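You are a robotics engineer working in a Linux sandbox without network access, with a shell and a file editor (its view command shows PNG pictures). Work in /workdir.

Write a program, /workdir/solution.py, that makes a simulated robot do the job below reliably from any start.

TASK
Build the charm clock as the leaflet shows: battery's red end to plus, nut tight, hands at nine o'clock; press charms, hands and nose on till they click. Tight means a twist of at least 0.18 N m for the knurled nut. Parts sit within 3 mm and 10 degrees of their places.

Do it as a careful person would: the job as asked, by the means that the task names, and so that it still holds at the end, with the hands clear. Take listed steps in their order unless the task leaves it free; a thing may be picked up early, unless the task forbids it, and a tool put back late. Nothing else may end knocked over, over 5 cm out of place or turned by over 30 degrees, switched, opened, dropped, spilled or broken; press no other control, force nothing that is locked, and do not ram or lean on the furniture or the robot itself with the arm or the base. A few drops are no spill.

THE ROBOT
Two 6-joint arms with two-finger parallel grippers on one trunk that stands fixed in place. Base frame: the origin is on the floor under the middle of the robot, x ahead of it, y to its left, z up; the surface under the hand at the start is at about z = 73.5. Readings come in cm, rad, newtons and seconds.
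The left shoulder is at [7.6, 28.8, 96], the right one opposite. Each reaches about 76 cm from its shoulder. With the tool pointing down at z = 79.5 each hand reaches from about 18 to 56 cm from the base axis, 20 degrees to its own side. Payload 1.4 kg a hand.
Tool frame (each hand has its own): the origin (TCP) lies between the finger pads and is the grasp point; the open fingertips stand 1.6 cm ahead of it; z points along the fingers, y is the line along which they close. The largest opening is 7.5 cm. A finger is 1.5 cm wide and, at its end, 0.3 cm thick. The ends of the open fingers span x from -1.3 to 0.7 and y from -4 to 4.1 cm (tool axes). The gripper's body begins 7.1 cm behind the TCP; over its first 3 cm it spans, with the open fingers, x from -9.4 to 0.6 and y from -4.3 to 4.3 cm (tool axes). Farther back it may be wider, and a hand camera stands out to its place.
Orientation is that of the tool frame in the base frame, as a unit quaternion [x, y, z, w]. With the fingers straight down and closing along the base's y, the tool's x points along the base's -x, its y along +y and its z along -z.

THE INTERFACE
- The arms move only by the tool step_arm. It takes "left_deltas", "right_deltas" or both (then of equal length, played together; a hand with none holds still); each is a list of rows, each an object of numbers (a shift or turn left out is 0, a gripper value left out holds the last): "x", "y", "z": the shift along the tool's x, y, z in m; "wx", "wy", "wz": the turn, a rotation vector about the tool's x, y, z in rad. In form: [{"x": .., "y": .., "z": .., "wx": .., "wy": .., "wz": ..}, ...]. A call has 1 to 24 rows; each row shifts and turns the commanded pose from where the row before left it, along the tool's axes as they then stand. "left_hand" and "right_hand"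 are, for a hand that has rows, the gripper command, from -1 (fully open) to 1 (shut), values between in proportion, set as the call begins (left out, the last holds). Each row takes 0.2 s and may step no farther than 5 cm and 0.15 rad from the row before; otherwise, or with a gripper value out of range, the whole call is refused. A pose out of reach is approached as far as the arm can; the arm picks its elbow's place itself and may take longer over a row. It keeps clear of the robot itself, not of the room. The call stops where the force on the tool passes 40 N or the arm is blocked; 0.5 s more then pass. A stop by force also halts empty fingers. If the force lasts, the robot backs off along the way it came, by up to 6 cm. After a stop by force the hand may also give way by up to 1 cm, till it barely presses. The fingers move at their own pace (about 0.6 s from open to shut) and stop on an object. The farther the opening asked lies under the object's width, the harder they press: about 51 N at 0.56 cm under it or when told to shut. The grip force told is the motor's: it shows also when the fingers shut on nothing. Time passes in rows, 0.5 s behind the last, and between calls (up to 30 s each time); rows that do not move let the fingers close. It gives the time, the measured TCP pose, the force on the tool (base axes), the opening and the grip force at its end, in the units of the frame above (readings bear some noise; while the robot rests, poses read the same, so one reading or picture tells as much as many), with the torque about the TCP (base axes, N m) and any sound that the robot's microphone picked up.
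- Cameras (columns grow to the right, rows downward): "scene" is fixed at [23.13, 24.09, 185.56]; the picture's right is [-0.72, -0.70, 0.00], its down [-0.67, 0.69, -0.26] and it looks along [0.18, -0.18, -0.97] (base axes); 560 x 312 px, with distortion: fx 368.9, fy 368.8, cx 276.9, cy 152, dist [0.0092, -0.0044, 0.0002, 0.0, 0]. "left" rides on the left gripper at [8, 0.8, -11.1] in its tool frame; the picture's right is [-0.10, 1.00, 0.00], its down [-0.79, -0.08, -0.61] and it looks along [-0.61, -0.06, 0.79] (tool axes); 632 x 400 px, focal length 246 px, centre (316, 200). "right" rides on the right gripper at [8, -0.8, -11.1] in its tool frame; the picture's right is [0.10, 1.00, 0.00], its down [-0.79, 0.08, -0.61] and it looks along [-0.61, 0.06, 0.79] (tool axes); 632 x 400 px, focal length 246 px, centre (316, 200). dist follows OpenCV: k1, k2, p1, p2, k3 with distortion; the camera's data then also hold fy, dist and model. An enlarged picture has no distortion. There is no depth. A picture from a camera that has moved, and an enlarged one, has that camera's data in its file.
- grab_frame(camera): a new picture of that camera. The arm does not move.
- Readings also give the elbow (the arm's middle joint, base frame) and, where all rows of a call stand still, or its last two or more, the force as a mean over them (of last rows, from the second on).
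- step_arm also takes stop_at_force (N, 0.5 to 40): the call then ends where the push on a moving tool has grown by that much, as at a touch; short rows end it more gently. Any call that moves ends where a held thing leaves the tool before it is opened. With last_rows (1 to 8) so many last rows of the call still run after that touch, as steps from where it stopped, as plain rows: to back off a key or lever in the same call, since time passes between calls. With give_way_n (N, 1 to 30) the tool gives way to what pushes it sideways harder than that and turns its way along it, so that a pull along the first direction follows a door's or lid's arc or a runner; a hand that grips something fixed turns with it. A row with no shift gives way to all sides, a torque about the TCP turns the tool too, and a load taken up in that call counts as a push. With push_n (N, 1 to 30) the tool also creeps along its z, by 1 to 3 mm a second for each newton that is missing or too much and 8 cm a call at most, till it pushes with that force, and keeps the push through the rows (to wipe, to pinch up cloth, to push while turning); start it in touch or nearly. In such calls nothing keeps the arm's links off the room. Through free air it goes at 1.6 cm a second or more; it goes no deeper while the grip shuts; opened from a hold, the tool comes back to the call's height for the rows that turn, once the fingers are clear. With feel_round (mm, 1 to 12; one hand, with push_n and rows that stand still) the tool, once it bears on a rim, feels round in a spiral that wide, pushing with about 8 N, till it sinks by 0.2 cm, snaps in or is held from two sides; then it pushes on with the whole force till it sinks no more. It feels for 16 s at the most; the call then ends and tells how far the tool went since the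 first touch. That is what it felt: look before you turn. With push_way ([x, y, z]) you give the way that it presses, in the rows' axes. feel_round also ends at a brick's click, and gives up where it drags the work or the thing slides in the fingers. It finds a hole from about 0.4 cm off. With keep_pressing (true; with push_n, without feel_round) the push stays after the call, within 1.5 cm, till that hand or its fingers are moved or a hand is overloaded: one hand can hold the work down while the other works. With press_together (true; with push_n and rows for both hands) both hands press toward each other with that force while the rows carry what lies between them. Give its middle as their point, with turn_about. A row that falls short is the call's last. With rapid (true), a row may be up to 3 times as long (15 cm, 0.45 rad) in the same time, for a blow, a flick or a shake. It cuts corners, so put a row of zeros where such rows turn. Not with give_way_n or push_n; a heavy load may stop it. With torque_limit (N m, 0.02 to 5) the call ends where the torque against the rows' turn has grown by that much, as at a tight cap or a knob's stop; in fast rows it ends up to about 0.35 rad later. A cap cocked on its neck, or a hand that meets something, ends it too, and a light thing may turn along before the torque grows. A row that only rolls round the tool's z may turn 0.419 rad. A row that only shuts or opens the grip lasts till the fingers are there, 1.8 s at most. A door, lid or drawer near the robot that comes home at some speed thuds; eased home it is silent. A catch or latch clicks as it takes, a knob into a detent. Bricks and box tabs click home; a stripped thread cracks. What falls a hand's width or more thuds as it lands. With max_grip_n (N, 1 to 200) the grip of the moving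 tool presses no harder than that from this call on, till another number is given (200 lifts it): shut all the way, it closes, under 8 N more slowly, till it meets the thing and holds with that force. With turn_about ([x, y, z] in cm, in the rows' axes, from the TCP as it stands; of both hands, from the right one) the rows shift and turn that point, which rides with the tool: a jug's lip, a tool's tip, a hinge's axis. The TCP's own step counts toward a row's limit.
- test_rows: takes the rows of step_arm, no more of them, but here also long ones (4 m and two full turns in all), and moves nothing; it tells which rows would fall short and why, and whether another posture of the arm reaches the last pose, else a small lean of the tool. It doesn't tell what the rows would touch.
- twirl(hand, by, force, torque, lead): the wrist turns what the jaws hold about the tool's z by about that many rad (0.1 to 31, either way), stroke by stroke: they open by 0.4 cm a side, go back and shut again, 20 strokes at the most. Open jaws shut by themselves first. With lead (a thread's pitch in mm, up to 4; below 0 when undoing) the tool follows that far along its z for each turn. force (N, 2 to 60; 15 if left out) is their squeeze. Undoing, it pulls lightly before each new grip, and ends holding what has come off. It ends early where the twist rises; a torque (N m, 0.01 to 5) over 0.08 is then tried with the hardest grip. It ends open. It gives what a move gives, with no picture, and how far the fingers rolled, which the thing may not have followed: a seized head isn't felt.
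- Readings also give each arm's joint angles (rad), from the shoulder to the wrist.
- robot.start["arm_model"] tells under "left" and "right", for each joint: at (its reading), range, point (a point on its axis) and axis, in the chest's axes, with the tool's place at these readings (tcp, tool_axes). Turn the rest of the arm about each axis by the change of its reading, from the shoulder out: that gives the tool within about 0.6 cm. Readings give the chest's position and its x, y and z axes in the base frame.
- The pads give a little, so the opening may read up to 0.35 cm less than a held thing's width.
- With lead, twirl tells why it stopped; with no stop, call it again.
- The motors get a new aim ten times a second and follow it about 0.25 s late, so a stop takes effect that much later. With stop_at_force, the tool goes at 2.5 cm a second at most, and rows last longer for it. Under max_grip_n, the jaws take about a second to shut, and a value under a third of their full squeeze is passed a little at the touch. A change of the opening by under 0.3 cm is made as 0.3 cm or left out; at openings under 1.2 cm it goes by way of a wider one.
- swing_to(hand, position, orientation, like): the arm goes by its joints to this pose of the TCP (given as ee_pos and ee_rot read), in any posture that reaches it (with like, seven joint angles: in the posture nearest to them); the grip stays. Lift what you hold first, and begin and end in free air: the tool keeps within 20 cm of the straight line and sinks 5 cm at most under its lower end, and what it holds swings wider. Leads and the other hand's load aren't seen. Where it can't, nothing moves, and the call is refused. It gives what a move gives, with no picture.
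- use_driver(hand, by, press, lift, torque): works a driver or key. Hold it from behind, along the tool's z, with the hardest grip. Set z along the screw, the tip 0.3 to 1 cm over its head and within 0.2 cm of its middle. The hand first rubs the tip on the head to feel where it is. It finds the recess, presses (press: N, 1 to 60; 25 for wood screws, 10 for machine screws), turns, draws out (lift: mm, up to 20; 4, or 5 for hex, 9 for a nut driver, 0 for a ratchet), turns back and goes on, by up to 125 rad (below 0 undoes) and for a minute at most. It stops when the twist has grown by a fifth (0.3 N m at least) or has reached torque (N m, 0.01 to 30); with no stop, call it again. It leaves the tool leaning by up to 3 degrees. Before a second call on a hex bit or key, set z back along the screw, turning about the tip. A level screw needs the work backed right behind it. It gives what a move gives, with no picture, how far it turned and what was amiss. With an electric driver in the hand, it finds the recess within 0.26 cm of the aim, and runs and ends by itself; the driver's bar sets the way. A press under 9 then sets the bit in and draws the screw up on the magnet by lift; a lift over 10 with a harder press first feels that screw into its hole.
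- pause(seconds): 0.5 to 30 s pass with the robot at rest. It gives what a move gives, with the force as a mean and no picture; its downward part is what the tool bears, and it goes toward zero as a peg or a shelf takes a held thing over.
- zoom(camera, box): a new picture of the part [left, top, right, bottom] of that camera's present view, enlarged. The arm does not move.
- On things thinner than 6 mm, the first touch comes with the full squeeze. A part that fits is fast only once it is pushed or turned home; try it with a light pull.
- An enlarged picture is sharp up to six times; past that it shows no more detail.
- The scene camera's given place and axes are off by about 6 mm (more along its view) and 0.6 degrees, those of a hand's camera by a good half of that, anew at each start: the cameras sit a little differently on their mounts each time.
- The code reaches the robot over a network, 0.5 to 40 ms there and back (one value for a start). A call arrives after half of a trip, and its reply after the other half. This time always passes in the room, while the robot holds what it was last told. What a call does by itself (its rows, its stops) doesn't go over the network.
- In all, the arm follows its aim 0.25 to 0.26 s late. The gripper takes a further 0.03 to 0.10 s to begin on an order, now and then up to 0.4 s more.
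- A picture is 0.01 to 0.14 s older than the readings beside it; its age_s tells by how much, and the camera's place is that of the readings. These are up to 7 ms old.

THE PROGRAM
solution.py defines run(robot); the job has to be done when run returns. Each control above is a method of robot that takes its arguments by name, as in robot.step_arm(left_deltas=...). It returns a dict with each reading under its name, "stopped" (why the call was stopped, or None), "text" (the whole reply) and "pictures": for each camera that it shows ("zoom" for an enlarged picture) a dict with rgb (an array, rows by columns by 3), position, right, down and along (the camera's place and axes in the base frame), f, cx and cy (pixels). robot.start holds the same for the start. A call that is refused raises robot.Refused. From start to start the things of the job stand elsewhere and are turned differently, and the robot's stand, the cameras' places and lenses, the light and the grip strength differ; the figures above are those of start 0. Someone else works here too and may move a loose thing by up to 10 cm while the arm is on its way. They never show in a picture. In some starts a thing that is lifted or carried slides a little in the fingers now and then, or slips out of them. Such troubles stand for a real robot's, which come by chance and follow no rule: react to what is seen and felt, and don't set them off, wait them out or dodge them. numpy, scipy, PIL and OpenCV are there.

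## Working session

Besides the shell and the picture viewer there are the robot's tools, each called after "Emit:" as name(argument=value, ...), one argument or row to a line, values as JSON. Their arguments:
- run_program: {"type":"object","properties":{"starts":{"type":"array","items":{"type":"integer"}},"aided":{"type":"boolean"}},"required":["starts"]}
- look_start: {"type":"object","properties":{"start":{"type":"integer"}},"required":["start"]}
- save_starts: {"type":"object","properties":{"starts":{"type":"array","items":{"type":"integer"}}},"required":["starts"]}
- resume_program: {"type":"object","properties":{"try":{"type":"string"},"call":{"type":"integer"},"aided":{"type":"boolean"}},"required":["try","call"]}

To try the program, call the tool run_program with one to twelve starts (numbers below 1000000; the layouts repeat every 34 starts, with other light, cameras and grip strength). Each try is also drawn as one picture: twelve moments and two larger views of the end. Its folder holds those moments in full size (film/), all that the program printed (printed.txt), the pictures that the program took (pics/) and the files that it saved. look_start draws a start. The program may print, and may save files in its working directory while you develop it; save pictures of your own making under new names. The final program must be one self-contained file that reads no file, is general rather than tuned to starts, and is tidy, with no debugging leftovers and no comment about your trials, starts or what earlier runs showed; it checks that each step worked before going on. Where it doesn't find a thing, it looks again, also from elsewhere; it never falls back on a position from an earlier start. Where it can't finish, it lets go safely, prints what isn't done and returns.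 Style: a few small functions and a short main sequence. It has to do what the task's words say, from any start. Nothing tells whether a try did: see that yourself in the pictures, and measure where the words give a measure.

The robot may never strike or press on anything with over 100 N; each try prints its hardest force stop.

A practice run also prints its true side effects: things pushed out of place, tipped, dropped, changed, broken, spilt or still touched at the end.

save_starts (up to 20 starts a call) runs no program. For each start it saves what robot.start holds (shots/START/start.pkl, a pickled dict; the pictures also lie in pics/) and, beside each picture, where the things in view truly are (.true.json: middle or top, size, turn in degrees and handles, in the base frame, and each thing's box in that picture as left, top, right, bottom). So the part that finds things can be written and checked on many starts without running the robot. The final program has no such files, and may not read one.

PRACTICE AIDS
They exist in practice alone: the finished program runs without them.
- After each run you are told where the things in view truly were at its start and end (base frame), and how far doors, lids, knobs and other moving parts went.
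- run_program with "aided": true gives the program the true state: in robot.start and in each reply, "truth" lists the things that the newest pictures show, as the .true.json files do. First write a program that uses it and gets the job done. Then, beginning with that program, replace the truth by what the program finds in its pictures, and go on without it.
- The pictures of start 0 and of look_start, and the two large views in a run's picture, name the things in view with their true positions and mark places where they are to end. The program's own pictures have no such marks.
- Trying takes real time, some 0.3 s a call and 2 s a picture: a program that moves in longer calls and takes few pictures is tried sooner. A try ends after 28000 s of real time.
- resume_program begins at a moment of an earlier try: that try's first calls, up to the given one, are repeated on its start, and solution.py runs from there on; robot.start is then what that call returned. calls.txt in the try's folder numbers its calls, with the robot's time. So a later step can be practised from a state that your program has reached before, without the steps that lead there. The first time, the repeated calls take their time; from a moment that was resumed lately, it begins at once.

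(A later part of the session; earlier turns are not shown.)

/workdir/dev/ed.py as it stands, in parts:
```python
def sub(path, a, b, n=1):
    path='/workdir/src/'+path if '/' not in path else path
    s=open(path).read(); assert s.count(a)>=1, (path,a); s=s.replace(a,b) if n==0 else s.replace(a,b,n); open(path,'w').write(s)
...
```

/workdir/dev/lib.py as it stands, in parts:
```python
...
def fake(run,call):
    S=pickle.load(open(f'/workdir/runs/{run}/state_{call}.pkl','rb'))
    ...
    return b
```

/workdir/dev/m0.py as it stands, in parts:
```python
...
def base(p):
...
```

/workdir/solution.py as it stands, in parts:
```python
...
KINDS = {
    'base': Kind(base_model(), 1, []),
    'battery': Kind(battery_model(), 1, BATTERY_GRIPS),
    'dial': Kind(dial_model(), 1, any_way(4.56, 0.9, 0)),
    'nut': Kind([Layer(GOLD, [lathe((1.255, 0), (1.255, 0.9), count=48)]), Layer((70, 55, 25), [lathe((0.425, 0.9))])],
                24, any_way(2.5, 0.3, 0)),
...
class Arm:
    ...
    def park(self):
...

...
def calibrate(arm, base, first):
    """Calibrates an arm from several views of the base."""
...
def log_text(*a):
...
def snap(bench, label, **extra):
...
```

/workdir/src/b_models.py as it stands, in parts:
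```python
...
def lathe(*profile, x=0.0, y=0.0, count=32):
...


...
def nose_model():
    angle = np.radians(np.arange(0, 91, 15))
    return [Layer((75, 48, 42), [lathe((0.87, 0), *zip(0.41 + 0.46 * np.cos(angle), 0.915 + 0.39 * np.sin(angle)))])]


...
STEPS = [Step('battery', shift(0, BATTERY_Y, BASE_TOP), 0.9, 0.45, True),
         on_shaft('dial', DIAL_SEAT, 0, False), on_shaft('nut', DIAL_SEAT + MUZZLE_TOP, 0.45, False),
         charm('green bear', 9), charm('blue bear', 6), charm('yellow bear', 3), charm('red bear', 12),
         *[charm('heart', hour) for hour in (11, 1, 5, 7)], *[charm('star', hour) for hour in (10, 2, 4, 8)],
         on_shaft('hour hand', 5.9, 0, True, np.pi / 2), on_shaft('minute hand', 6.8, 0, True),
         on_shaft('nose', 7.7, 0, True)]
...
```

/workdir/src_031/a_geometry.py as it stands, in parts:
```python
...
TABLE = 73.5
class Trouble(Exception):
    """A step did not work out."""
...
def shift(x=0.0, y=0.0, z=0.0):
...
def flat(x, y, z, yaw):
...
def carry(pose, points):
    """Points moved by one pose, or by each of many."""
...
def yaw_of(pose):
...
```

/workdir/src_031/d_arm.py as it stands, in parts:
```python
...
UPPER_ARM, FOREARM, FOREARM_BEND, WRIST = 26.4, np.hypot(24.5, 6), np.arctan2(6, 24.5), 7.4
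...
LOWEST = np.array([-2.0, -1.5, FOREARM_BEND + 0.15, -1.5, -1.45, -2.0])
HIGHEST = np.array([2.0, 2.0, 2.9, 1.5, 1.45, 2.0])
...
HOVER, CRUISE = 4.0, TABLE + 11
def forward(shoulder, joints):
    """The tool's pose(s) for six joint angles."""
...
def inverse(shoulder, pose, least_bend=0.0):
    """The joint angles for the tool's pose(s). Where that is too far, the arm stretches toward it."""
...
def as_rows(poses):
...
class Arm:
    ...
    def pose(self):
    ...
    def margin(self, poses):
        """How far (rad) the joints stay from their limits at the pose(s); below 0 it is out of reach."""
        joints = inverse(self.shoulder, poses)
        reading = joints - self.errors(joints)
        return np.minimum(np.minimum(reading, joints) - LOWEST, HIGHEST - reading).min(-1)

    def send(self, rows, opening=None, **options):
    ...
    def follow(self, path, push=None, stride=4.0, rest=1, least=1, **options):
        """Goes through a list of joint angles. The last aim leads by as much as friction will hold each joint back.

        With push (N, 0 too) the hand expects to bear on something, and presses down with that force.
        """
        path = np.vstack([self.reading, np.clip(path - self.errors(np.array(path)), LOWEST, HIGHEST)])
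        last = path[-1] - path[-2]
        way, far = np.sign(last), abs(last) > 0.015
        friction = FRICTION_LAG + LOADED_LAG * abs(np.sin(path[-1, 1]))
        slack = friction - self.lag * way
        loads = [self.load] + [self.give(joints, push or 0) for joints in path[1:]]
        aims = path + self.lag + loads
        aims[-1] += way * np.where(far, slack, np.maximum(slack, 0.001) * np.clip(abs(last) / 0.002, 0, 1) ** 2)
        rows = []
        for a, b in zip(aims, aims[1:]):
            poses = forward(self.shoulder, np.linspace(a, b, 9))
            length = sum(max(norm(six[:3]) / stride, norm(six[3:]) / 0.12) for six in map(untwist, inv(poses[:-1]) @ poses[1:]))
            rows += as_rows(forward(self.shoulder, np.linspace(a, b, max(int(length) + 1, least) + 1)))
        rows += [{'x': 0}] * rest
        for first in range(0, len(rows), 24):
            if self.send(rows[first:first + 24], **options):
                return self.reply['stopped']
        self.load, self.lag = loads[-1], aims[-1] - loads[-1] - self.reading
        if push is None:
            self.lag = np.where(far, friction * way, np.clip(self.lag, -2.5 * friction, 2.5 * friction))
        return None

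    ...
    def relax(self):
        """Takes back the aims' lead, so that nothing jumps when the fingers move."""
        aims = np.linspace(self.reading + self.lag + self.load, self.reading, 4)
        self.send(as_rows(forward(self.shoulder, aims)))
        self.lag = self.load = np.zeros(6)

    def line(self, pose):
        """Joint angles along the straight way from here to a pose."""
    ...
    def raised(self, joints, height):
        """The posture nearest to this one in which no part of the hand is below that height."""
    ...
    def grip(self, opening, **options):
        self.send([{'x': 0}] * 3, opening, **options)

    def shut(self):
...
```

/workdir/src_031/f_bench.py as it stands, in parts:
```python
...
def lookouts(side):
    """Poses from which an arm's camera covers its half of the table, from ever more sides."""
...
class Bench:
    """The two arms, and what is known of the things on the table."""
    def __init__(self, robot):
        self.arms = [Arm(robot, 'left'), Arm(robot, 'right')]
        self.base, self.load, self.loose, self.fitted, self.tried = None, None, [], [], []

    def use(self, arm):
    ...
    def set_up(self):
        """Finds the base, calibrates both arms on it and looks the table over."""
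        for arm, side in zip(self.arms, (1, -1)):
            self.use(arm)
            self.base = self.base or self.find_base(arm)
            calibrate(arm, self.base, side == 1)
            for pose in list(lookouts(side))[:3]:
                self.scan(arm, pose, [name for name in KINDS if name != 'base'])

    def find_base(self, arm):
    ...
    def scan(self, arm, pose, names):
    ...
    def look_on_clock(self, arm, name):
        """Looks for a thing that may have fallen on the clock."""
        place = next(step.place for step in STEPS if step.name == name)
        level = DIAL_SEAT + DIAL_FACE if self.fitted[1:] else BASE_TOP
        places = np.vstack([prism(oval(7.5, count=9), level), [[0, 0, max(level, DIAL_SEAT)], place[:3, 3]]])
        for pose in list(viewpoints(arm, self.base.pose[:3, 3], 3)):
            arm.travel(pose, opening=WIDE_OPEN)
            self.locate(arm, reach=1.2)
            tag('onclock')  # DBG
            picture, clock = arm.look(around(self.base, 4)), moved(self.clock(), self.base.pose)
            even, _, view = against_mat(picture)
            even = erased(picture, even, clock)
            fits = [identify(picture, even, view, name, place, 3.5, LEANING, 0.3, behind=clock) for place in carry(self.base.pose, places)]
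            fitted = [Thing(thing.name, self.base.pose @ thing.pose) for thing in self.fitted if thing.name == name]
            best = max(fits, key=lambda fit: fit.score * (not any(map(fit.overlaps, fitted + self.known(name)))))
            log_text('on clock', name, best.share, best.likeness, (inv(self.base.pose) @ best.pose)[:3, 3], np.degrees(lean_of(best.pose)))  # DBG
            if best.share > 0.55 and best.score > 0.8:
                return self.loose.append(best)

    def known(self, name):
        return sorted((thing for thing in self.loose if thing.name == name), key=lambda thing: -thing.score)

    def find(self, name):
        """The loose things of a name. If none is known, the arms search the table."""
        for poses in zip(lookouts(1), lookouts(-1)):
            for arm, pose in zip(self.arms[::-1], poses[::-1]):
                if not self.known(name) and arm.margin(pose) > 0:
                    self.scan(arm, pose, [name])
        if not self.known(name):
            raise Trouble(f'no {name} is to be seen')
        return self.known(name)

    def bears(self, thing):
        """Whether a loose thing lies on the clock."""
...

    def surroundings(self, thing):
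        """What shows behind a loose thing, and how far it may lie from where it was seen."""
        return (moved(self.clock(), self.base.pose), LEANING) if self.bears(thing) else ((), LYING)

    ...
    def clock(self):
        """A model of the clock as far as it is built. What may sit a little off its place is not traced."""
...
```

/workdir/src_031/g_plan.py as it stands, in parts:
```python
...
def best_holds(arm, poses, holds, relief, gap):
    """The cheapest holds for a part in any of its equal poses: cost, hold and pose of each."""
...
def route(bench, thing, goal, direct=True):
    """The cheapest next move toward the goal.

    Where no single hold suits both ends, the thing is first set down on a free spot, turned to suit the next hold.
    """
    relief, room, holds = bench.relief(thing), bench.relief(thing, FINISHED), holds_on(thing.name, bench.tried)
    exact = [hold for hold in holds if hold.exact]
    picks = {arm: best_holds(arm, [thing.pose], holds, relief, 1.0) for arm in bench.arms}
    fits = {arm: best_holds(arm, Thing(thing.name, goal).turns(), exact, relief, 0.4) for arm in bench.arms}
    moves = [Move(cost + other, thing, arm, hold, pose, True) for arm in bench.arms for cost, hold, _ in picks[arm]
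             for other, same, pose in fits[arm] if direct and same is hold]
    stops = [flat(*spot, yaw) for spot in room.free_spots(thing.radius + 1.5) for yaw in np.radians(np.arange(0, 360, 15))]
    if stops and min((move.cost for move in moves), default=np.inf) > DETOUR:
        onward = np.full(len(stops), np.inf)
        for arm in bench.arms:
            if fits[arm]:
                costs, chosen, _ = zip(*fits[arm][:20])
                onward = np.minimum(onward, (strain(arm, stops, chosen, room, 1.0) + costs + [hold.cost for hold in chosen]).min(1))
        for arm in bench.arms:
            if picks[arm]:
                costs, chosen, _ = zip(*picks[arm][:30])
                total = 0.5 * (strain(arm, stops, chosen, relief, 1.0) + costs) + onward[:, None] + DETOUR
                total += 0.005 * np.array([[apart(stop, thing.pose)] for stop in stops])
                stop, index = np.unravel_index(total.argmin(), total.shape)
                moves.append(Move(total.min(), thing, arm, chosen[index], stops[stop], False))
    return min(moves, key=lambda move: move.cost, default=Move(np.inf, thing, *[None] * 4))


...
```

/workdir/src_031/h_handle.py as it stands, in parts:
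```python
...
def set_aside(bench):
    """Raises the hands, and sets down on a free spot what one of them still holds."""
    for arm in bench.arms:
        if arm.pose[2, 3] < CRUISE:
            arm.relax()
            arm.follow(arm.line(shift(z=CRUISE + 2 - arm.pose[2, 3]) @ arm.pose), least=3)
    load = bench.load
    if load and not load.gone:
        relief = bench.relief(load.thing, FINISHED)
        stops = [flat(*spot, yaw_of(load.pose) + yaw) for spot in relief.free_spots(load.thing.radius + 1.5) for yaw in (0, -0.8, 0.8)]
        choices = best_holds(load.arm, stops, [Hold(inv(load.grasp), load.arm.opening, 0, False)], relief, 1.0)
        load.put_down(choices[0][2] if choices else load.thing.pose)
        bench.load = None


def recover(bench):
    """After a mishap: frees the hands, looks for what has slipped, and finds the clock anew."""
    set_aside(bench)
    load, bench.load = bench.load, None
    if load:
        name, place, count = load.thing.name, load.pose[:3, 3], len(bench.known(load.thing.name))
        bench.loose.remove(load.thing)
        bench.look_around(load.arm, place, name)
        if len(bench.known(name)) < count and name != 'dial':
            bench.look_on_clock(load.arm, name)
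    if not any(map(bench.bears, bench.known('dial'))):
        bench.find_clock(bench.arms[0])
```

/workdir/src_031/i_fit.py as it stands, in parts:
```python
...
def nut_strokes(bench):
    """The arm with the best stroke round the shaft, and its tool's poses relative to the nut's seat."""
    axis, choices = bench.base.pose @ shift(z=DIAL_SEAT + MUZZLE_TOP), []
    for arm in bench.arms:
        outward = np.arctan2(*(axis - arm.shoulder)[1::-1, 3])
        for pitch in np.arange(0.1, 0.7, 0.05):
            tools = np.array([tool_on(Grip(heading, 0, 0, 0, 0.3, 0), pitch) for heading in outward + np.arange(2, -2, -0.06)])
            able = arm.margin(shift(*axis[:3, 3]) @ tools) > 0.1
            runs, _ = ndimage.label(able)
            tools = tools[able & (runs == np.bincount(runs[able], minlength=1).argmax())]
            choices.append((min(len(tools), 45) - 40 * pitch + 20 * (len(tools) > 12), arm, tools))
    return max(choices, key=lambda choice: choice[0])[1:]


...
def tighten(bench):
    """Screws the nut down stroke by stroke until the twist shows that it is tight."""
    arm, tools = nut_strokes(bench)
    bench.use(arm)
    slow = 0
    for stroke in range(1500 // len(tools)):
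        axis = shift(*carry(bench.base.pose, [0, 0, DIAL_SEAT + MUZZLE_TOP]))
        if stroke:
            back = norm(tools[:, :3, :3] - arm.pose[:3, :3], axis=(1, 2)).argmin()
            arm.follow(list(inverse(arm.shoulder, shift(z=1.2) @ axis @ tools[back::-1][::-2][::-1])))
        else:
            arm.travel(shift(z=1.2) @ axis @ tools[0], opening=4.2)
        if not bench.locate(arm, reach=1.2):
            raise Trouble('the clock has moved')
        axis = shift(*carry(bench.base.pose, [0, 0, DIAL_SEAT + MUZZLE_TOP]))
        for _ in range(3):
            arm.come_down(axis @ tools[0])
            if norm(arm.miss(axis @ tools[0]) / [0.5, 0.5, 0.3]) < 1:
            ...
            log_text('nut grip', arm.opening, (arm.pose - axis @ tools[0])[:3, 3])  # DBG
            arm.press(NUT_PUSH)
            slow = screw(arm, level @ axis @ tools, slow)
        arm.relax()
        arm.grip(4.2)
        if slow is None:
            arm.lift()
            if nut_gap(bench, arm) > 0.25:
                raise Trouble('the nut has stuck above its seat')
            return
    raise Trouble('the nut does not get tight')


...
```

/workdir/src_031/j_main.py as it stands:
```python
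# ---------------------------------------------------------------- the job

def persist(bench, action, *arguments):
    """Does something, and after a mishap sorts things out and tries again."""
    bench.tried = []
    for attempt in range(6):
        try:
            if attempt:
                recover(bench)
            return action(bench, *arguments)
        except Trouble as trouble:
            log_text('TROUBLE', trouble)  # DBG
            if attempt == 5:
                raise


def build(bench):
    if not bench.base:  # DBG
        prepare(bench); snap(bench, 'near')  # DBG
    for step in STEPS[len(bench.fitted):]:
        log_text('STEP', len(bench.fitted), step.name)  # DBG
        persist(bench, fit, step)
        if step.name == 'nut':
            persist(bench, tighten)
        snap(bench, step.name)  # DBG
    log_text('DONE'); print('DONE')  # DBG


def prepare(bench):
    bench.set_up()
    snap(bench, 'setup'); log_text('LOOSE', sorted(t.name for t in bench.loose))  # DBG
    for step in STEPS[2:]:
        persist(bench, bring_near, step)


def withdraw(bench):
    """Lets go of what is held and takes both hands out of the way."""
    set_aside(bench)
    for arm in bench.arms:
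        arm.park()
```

View /tmp/a.png

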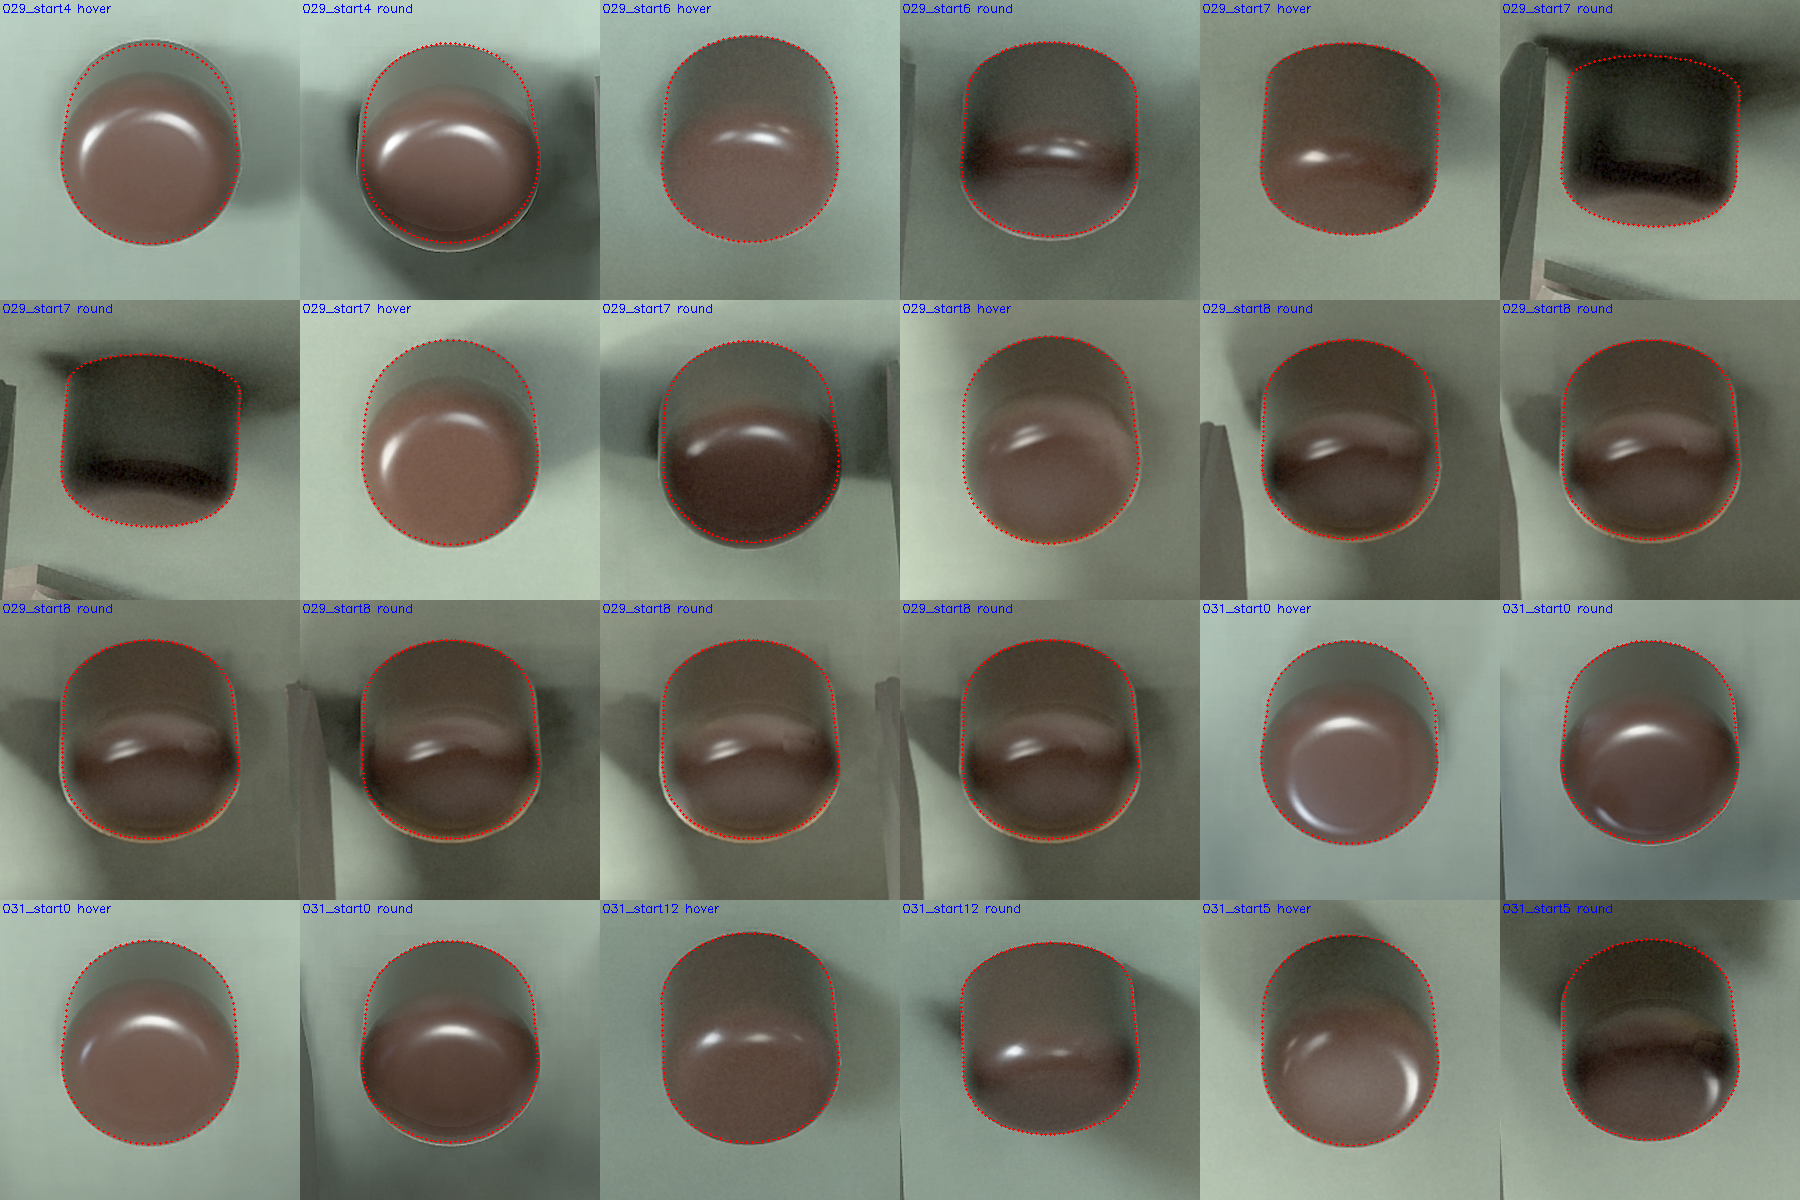

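```bash
cd /workdir; cat > /tmp/e1.py <<'E'
import sys; sys.path.insert(0,'/workdir/dev')
from ed import *
sub('b_models.py',"lathe((0.87, 0), *zip(0.41 + 0.46 * np.cos(angle), 0.915 + 0.39 * np.sin(angle)))","lathe((0.89, 0), *zip(0.42 + 0.47 * np.cos(angle), 0.94 + 0.4 * np.sin(angle)))")
# arm
sub('d_arm.py','''        """How far (rad) the joints stay from their limits at the pose(s); below 0 it is out of reach."""''',
'''        """How far (rad) the joints stay from their limits at the pose(s); below 0 it is out of reach.

        The elbow's room counts less, as a stretched arm is unsteady.
        """''')
sub('d_arm.py',"return np.minimum(np.minimum(reading, joints) - LOWEST, HIGHEST - reading).min(-1)",
"return np.minimum((np.minimum(reading, joints) - LOWEST) * [1, 1, 0.45, 1, 1, 1], HIGHEST - reading).min(-1)")
sub('d_arm.py',"""        aims = path + self.lag + loads
""","""        aims = path + self.lag + loads
        if push is None:
            aims[1:] += np.clip(self.lag, -2.5 * friction, 2.5 * friction) - self.lag
""")
sub('d_arm.py',"        slack = friction - self.lag * way\n","        carried = self.lag if push is not None else np.clip(self.lag, -2.5 * friction, 2.5 * friction)\n        slack = friction - carried * way\n")
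sub('d_arm.py',"""        aims = path + self.lag + loads
        if push is None:
            aims[1:] += np.clip(self.lag, -2.5 * friction, 2.5 * friction) - self.lag
""","""        aims = path + loads + np.array([self.lag] + [carried] * (len(path) - 1))
""")
sub('d_arm.py',"rows += as_rows(forward(self.shoulder, np.linspace(a, b, max(int(length) + 1, least) + 1)))",
"count = max(int(max(length, abs(b - a)[:3].max() / 0.12)) + 1, least)\n            rows += as_rows(forward(self.shoulder, np.linspace(a, b, count + 1)))")
sub('d_arm.py',"""        self.send(as_rows(forward(self.shoulder, aims)))
        self.lag = self.load = np.zeros(6)
""","""        if not self.send(as_rows(forward(self.shoulder, aims))):
            self.lag, self.load = aims[-1] - self.reading, np.zeros(6)
""")
sub('d_arm.py',"""        self.send([{'x': 0}] * 3, opening, **options)
""","""        before = self.reading
        if not self.send([{'x': 0}] * 3, opening, **options):
            self.lag = self.lag + before - self.reading
""")
# bench
sub('f_bench.py',"""        return sorted((thing for thing in self.loose if thing.name == name), key=lambda thing: -thing.score)
""",'''        """The best seen loose things of a name, as many as are still needed."""
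        needed = sum(step.name == name for step in STEPS[len(self.fitted):])
        return sorted((thing for thing in self.loose if thing.name == name), key=lambda thing: -thing.score)[:needed]
''')
sub('f_bench.py',"""        if not self.known(name):
            raise Trouble(f'no {name} is to be seen')
""","""        for arm in self.arms:
            if not self.known(name) and name != 'dial':
                self.look_on_clock(arm, name)
        if not self.known(name):
            raise Trouble(f'no {name} is to be seen')
""")
sub('f_bench.py',"""        place = next(step.place for step in STEPS if step.name == name)
""","""        self.use(arm)
        place = next(step.place for step in STEPS if step.name == name)
""")
sub('f_bench.py',"""    def surroundings(self, thing):""",'''    def resting(self, thing):
        """A loose thing's pose, set level on the table unless it lies on the clock."""
        return thing.pose if self.bears(thing) else flat(*thing.pose[:2, 3], TABLE, yaw_of(thing.pose))

    def surroundings(self, thing):''')
sub('g_plan.py',"best_holds(arm, [thing.pose], holds,","best_holds(arm, [bench.resting(thing)], holds,",0)
sub('i_fit.py',"able = arm.margin(shift(*axis[:3, 3]) @ tools) > 0.1","able = arm.margin(shift(*axis[:3, 3]) @ tools) > 0.12")
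sub('i_fit.py',"tools[back::-1][::-2][::-1])))","tools[back::-1][::-2][::-1])), rest=3)")
sub('h_handle.py',"""            arm.follow(arm.line(shift(z=CRUISE + 2 - arm.pose[2, 3]) @ arm.pose), least=3)
""","""            arm.follow([arm.raised(arm.joints, height) for height in np.linspace(arm.pose[2, 3], CRUISE, 6)], least=2)
""")
E
python /tmp/e1.py; sed -n '/def follow/,/def press/p' src/d_arm.py; cat > dev/n2.py <<'E'
from lib import *
for run in sorted(glob.glob('/workdir/runs/0[23][0-9]_start*')):
    fs=sorted(glob.glob(run+'/state_*.pkl'),key=lambda f:int(f.split('_')[-1][:-4]))
    if not fs or not any(k in run for k in('029','031')): continue
    b=fake(run.split('/')[-1],int(fs[0].split('_')[-1][:-4]))
    arm,tools=nut_strokes(b); J=inverse(arm.shoulder,shift(*carry(b.base.pose,[0,0,4.75]))@tools)
    print(run[-11:],b.base.pose[:2,3],arm.side,len(tools),'pitch',np.degrees(np.arcsin(-tools[0][2,0])).round(0),'bend',(J[:,2].min()-FOREARM_BEND).round(2))
E
cd dev; python n2.py
```

```text
    def follow(self, path, push=None, stride=4.0, rest=1, least=1, **options):
        """Goes through a list of joint angles. The last aim leads by as much as friction will hold each joint back.

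        With push (N, 0 too) the hand expects to bear on something, and presses down with that force.
        """
        path = np.vstack([self.reading, np.clip(path - self.errors(np.array(path)), LOWEST, HIGHEST)])
        last = path[-1] - path[-2]
        way, far = np.sign(last), abs(last) > 0.015
        friction = FRICTION_LAG + LOADED_LAG * abs(np.sin(path[-1, 1]))
        carried = self.lag if push is not None else np.clip(self.lag, -2.5 * friction, 2.5 * friction)
        slack = friction - carried * way
        loads = [self.load] + [self.give(joints, push or 0) for joints in path[1:]]
        aims = path + loads + np.array([self.lag] + [carried] * (len(path) - 1))
        aims[-1] += way * np.where(far, slack, np.maximum(slack, 0.001) * np.clip(abs(last) / 0.002, 0, 1) ** 2)
        rows = []
        for a, b in zip(aims, aims[1:]):
            poses = forward(self.shoulder, np.linspace(a, b, 9))
            length = sum(max(norm(six[:3]) / stride, norm(six[3:]) / 0.12) for six in map(untwist, inv(poses[:-1]) @ poses[1:]))
            count = max(int(max(length, abs(b - a)[:3].max() / 0.12)) + 1, least)
            rows += as_rows(forward(self.shoulder, np.linspace(a, b, count + 1)))
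        rows += [{'x': 0}] * rest
        for first in range(0, len(rows), 24):
            if self.send(rows[first:first + 24], **options):
                return self.reply['stopped']
        self.load, self.lag = loads[-1], aims[-1] - loads[-1] - self.reading
        if push is None:
            self.lag = np.where(far, friction * way, np.clip(self.lag, -2.5 * friction, 2.5 * friction))
        return None

    def press(self, push):
/029_start0 [45.72 -0.19] left 64 pitch 6.0 bend 0.61
/029_start1 [50.8  9.9] left 64 pitch 6.0 bend 0.61
029_start10 [45.94  9.94] left 64 pitch 6.0 bend 0.95
029_start11 [45.37 -0.22] left 64 pitch 9.0 bend 0.56
029_start12 [45.86  9.98] left 64 pitch 6.0 bend 1.02
/029_start4 [45.99  4.99] left 65 pitch 6.0 bend 0.77
/029_start5 [50.84  4.89] left 63 pitch 9.0 bend 0.43
/029_start6 [45.91  4.91] left 64 pitch 6.0 bend 0.85
/029_start7 [45.89 15.15] left 64 pitch 6.0 bend 1.23
/029_start8 [46.21 -0.01] left 64 pitch 6.0 bend 0.43
/029_start9 [51.06  4.71] left 42 pitch 26.0 bend 0.44
/031_start0 [45.73 -0.16] left 64 pitch 6.0 bend 0.62
/031_start1 [50.83  9.94] left 64 pitch 6.0 bend 0.62
031_start10 [45.9   9.89] left 64 pitch 6.0 bend 0.94
031_start11 [45.35 -0.2 ] left 64 pitch 9.0 bend 0.56
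031_start12 [45.86  9.99] left 64 pitch 6.0 bend 1.02
031_start13 [50.85 20.  ] left 64 pitch 6.0 bend 0.91
/031_start5 [50.83  4.85] left 62 pitch 11.0 bend 0.47
/031_start9 [51.06  4.71] left 42 pitch 26.0 bend 0.43
```

```bash
cd /workdir; cat > /tmp/e2.py <<'E'
import sys; sys.path.insert(0,'/workdir/dev')
from ed import *
sub('f_bench.py',"""        for arm, side in zip(self.arms, (1, -1)):
            self.use(arm)
            self.base = self.base or self.find_base(arm)
            calibrate(arm, self.base, side == 1)
            for pose in list(lookouts(side))[:3]:
                self.scan(arm, pose, [name for name in KINDS if name != 'base'])
""","""        self.use(self.arms[0])
        base = self.find_base(self.arms[0])
        for arm, side in zip(self.arms, (1, -1)):
            self.use(arm)
            calibrate(arm, base, side == 1)
            for pose in list(lookouts(side))[:3]:
                self.scan(arm, pose, [name for name in KINDS if name != 'base'])
        self.base = base
""")
sub('h_handle.py',"    if not any(map(bench.bears, bench.known('dial'))):","    if bench.base and not any(map(bench.bears, bench.known('dial'))):")
open('/workdir/src/j_main.py','w').write('''# ---------------------------------------------------------------- the job

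def persist(bench, action, *arguments):
    """Does something, and after a mishap sorts things out and tries again."""
    bench.tried = []
    for attempt in range(ATTEMPTS):
        try:
            if attempt:
                recover(bench)
            return action(bench, *arguments)
        except Trouble:
            log_text('TROUBLE', sys.exc_info()[1])  # DBG
            if attempt == ATTEMPTS - 1:
                raise


def build(bench):
    if bench.base: return resume(bench)  # DBG
    persist(bench, Bench.set_up)
    snap(bench, 'setup'); log_text('LOOSE', sorted(t.name for t in bench.loose))  # DBG
    for step in STEPS[2:]:
        persist(bench, bring_near, step)
    snap(bench, 'near'); return resume(bench)  # DBG
    for step in STEPS:
        persist(bench, fit, step)
        if step.name == 'nut':
            persist(bench, tighten)


def withdraw(bench):
    """Lets go of what is held and takes both hands out of the way."""
    set_aside(bench)
    for arm in bench.arms:
        arm.park()


def run(robot):
    bench = Bench(robot)
    try:
        build(bench)
        print('The clock is built.')
    except (Trouble, robot.Refused) as trouble:
        left = [step.name for step in STEPS[len(bench.fitted):]]
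        print(f'Stopped, as {trouble}. Not done:', ', '.join(['tightening the nut'] * (not bench.tight) + left))
    for _ in range(ATTEMPTS):
        try:
            return withdraw(bench)
        except (Trouble, robot.Refused) as trouble:
            print(f'The hands are not clear yet, as {trouble}.')
''')
sub('j_main.py',"def persist(","ATTEMPTS = 6\n\n\ndef persist(")
sub('f_bench.py',"        self.base, self.load, self.loose, self.fitted, self.tried = None, None, [], [], []","        self.base, self.load, self.tight = None, None, False\n        self.loose, self.fitted, self.tried = [], [], []")
sub('i_fit.py',"""                raise Trouble('the nut has stuck above its seat')
            return
""","""                raise Trouble('the nut has stuck above its seat')
            bench.tight = True
            return
""")
E
python /tmp/e2.py; cat > dev/x13.py <<'E'


def resume(bench):
    for step in STEPS[len(bench.fitted):]:
        log_text('STEP', len(bench.fitted), step.name)
        persist(bench, fit, step)
        if step.name == 'nut':
            persist(bench, tighten)
        snap(bench, step.name)
    log_text('DONE'); print('DONE')


def main(bench,extra):
    try:
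        build(bench)
    finally:
        withdraw(bench)
E
cat > dev/final.sh <<'E'
#!/bin/bash
cd /workdir; cat src/[a-y]_*.py | grep -v '# DBG$' > solution.py; python -m py_compile solution.py; python -m pyflakes solution.py 2>/dev/null; wc -l solution.py
E
chmod +x dev/final.sh; dev/final.sh; grep -n -E "log_text|tag\(|report\(|snap\(|DBG" solution.py; cp -r src src_032; dev/mk.sh dev/x13.py
```

```text
1563 solution.py
```

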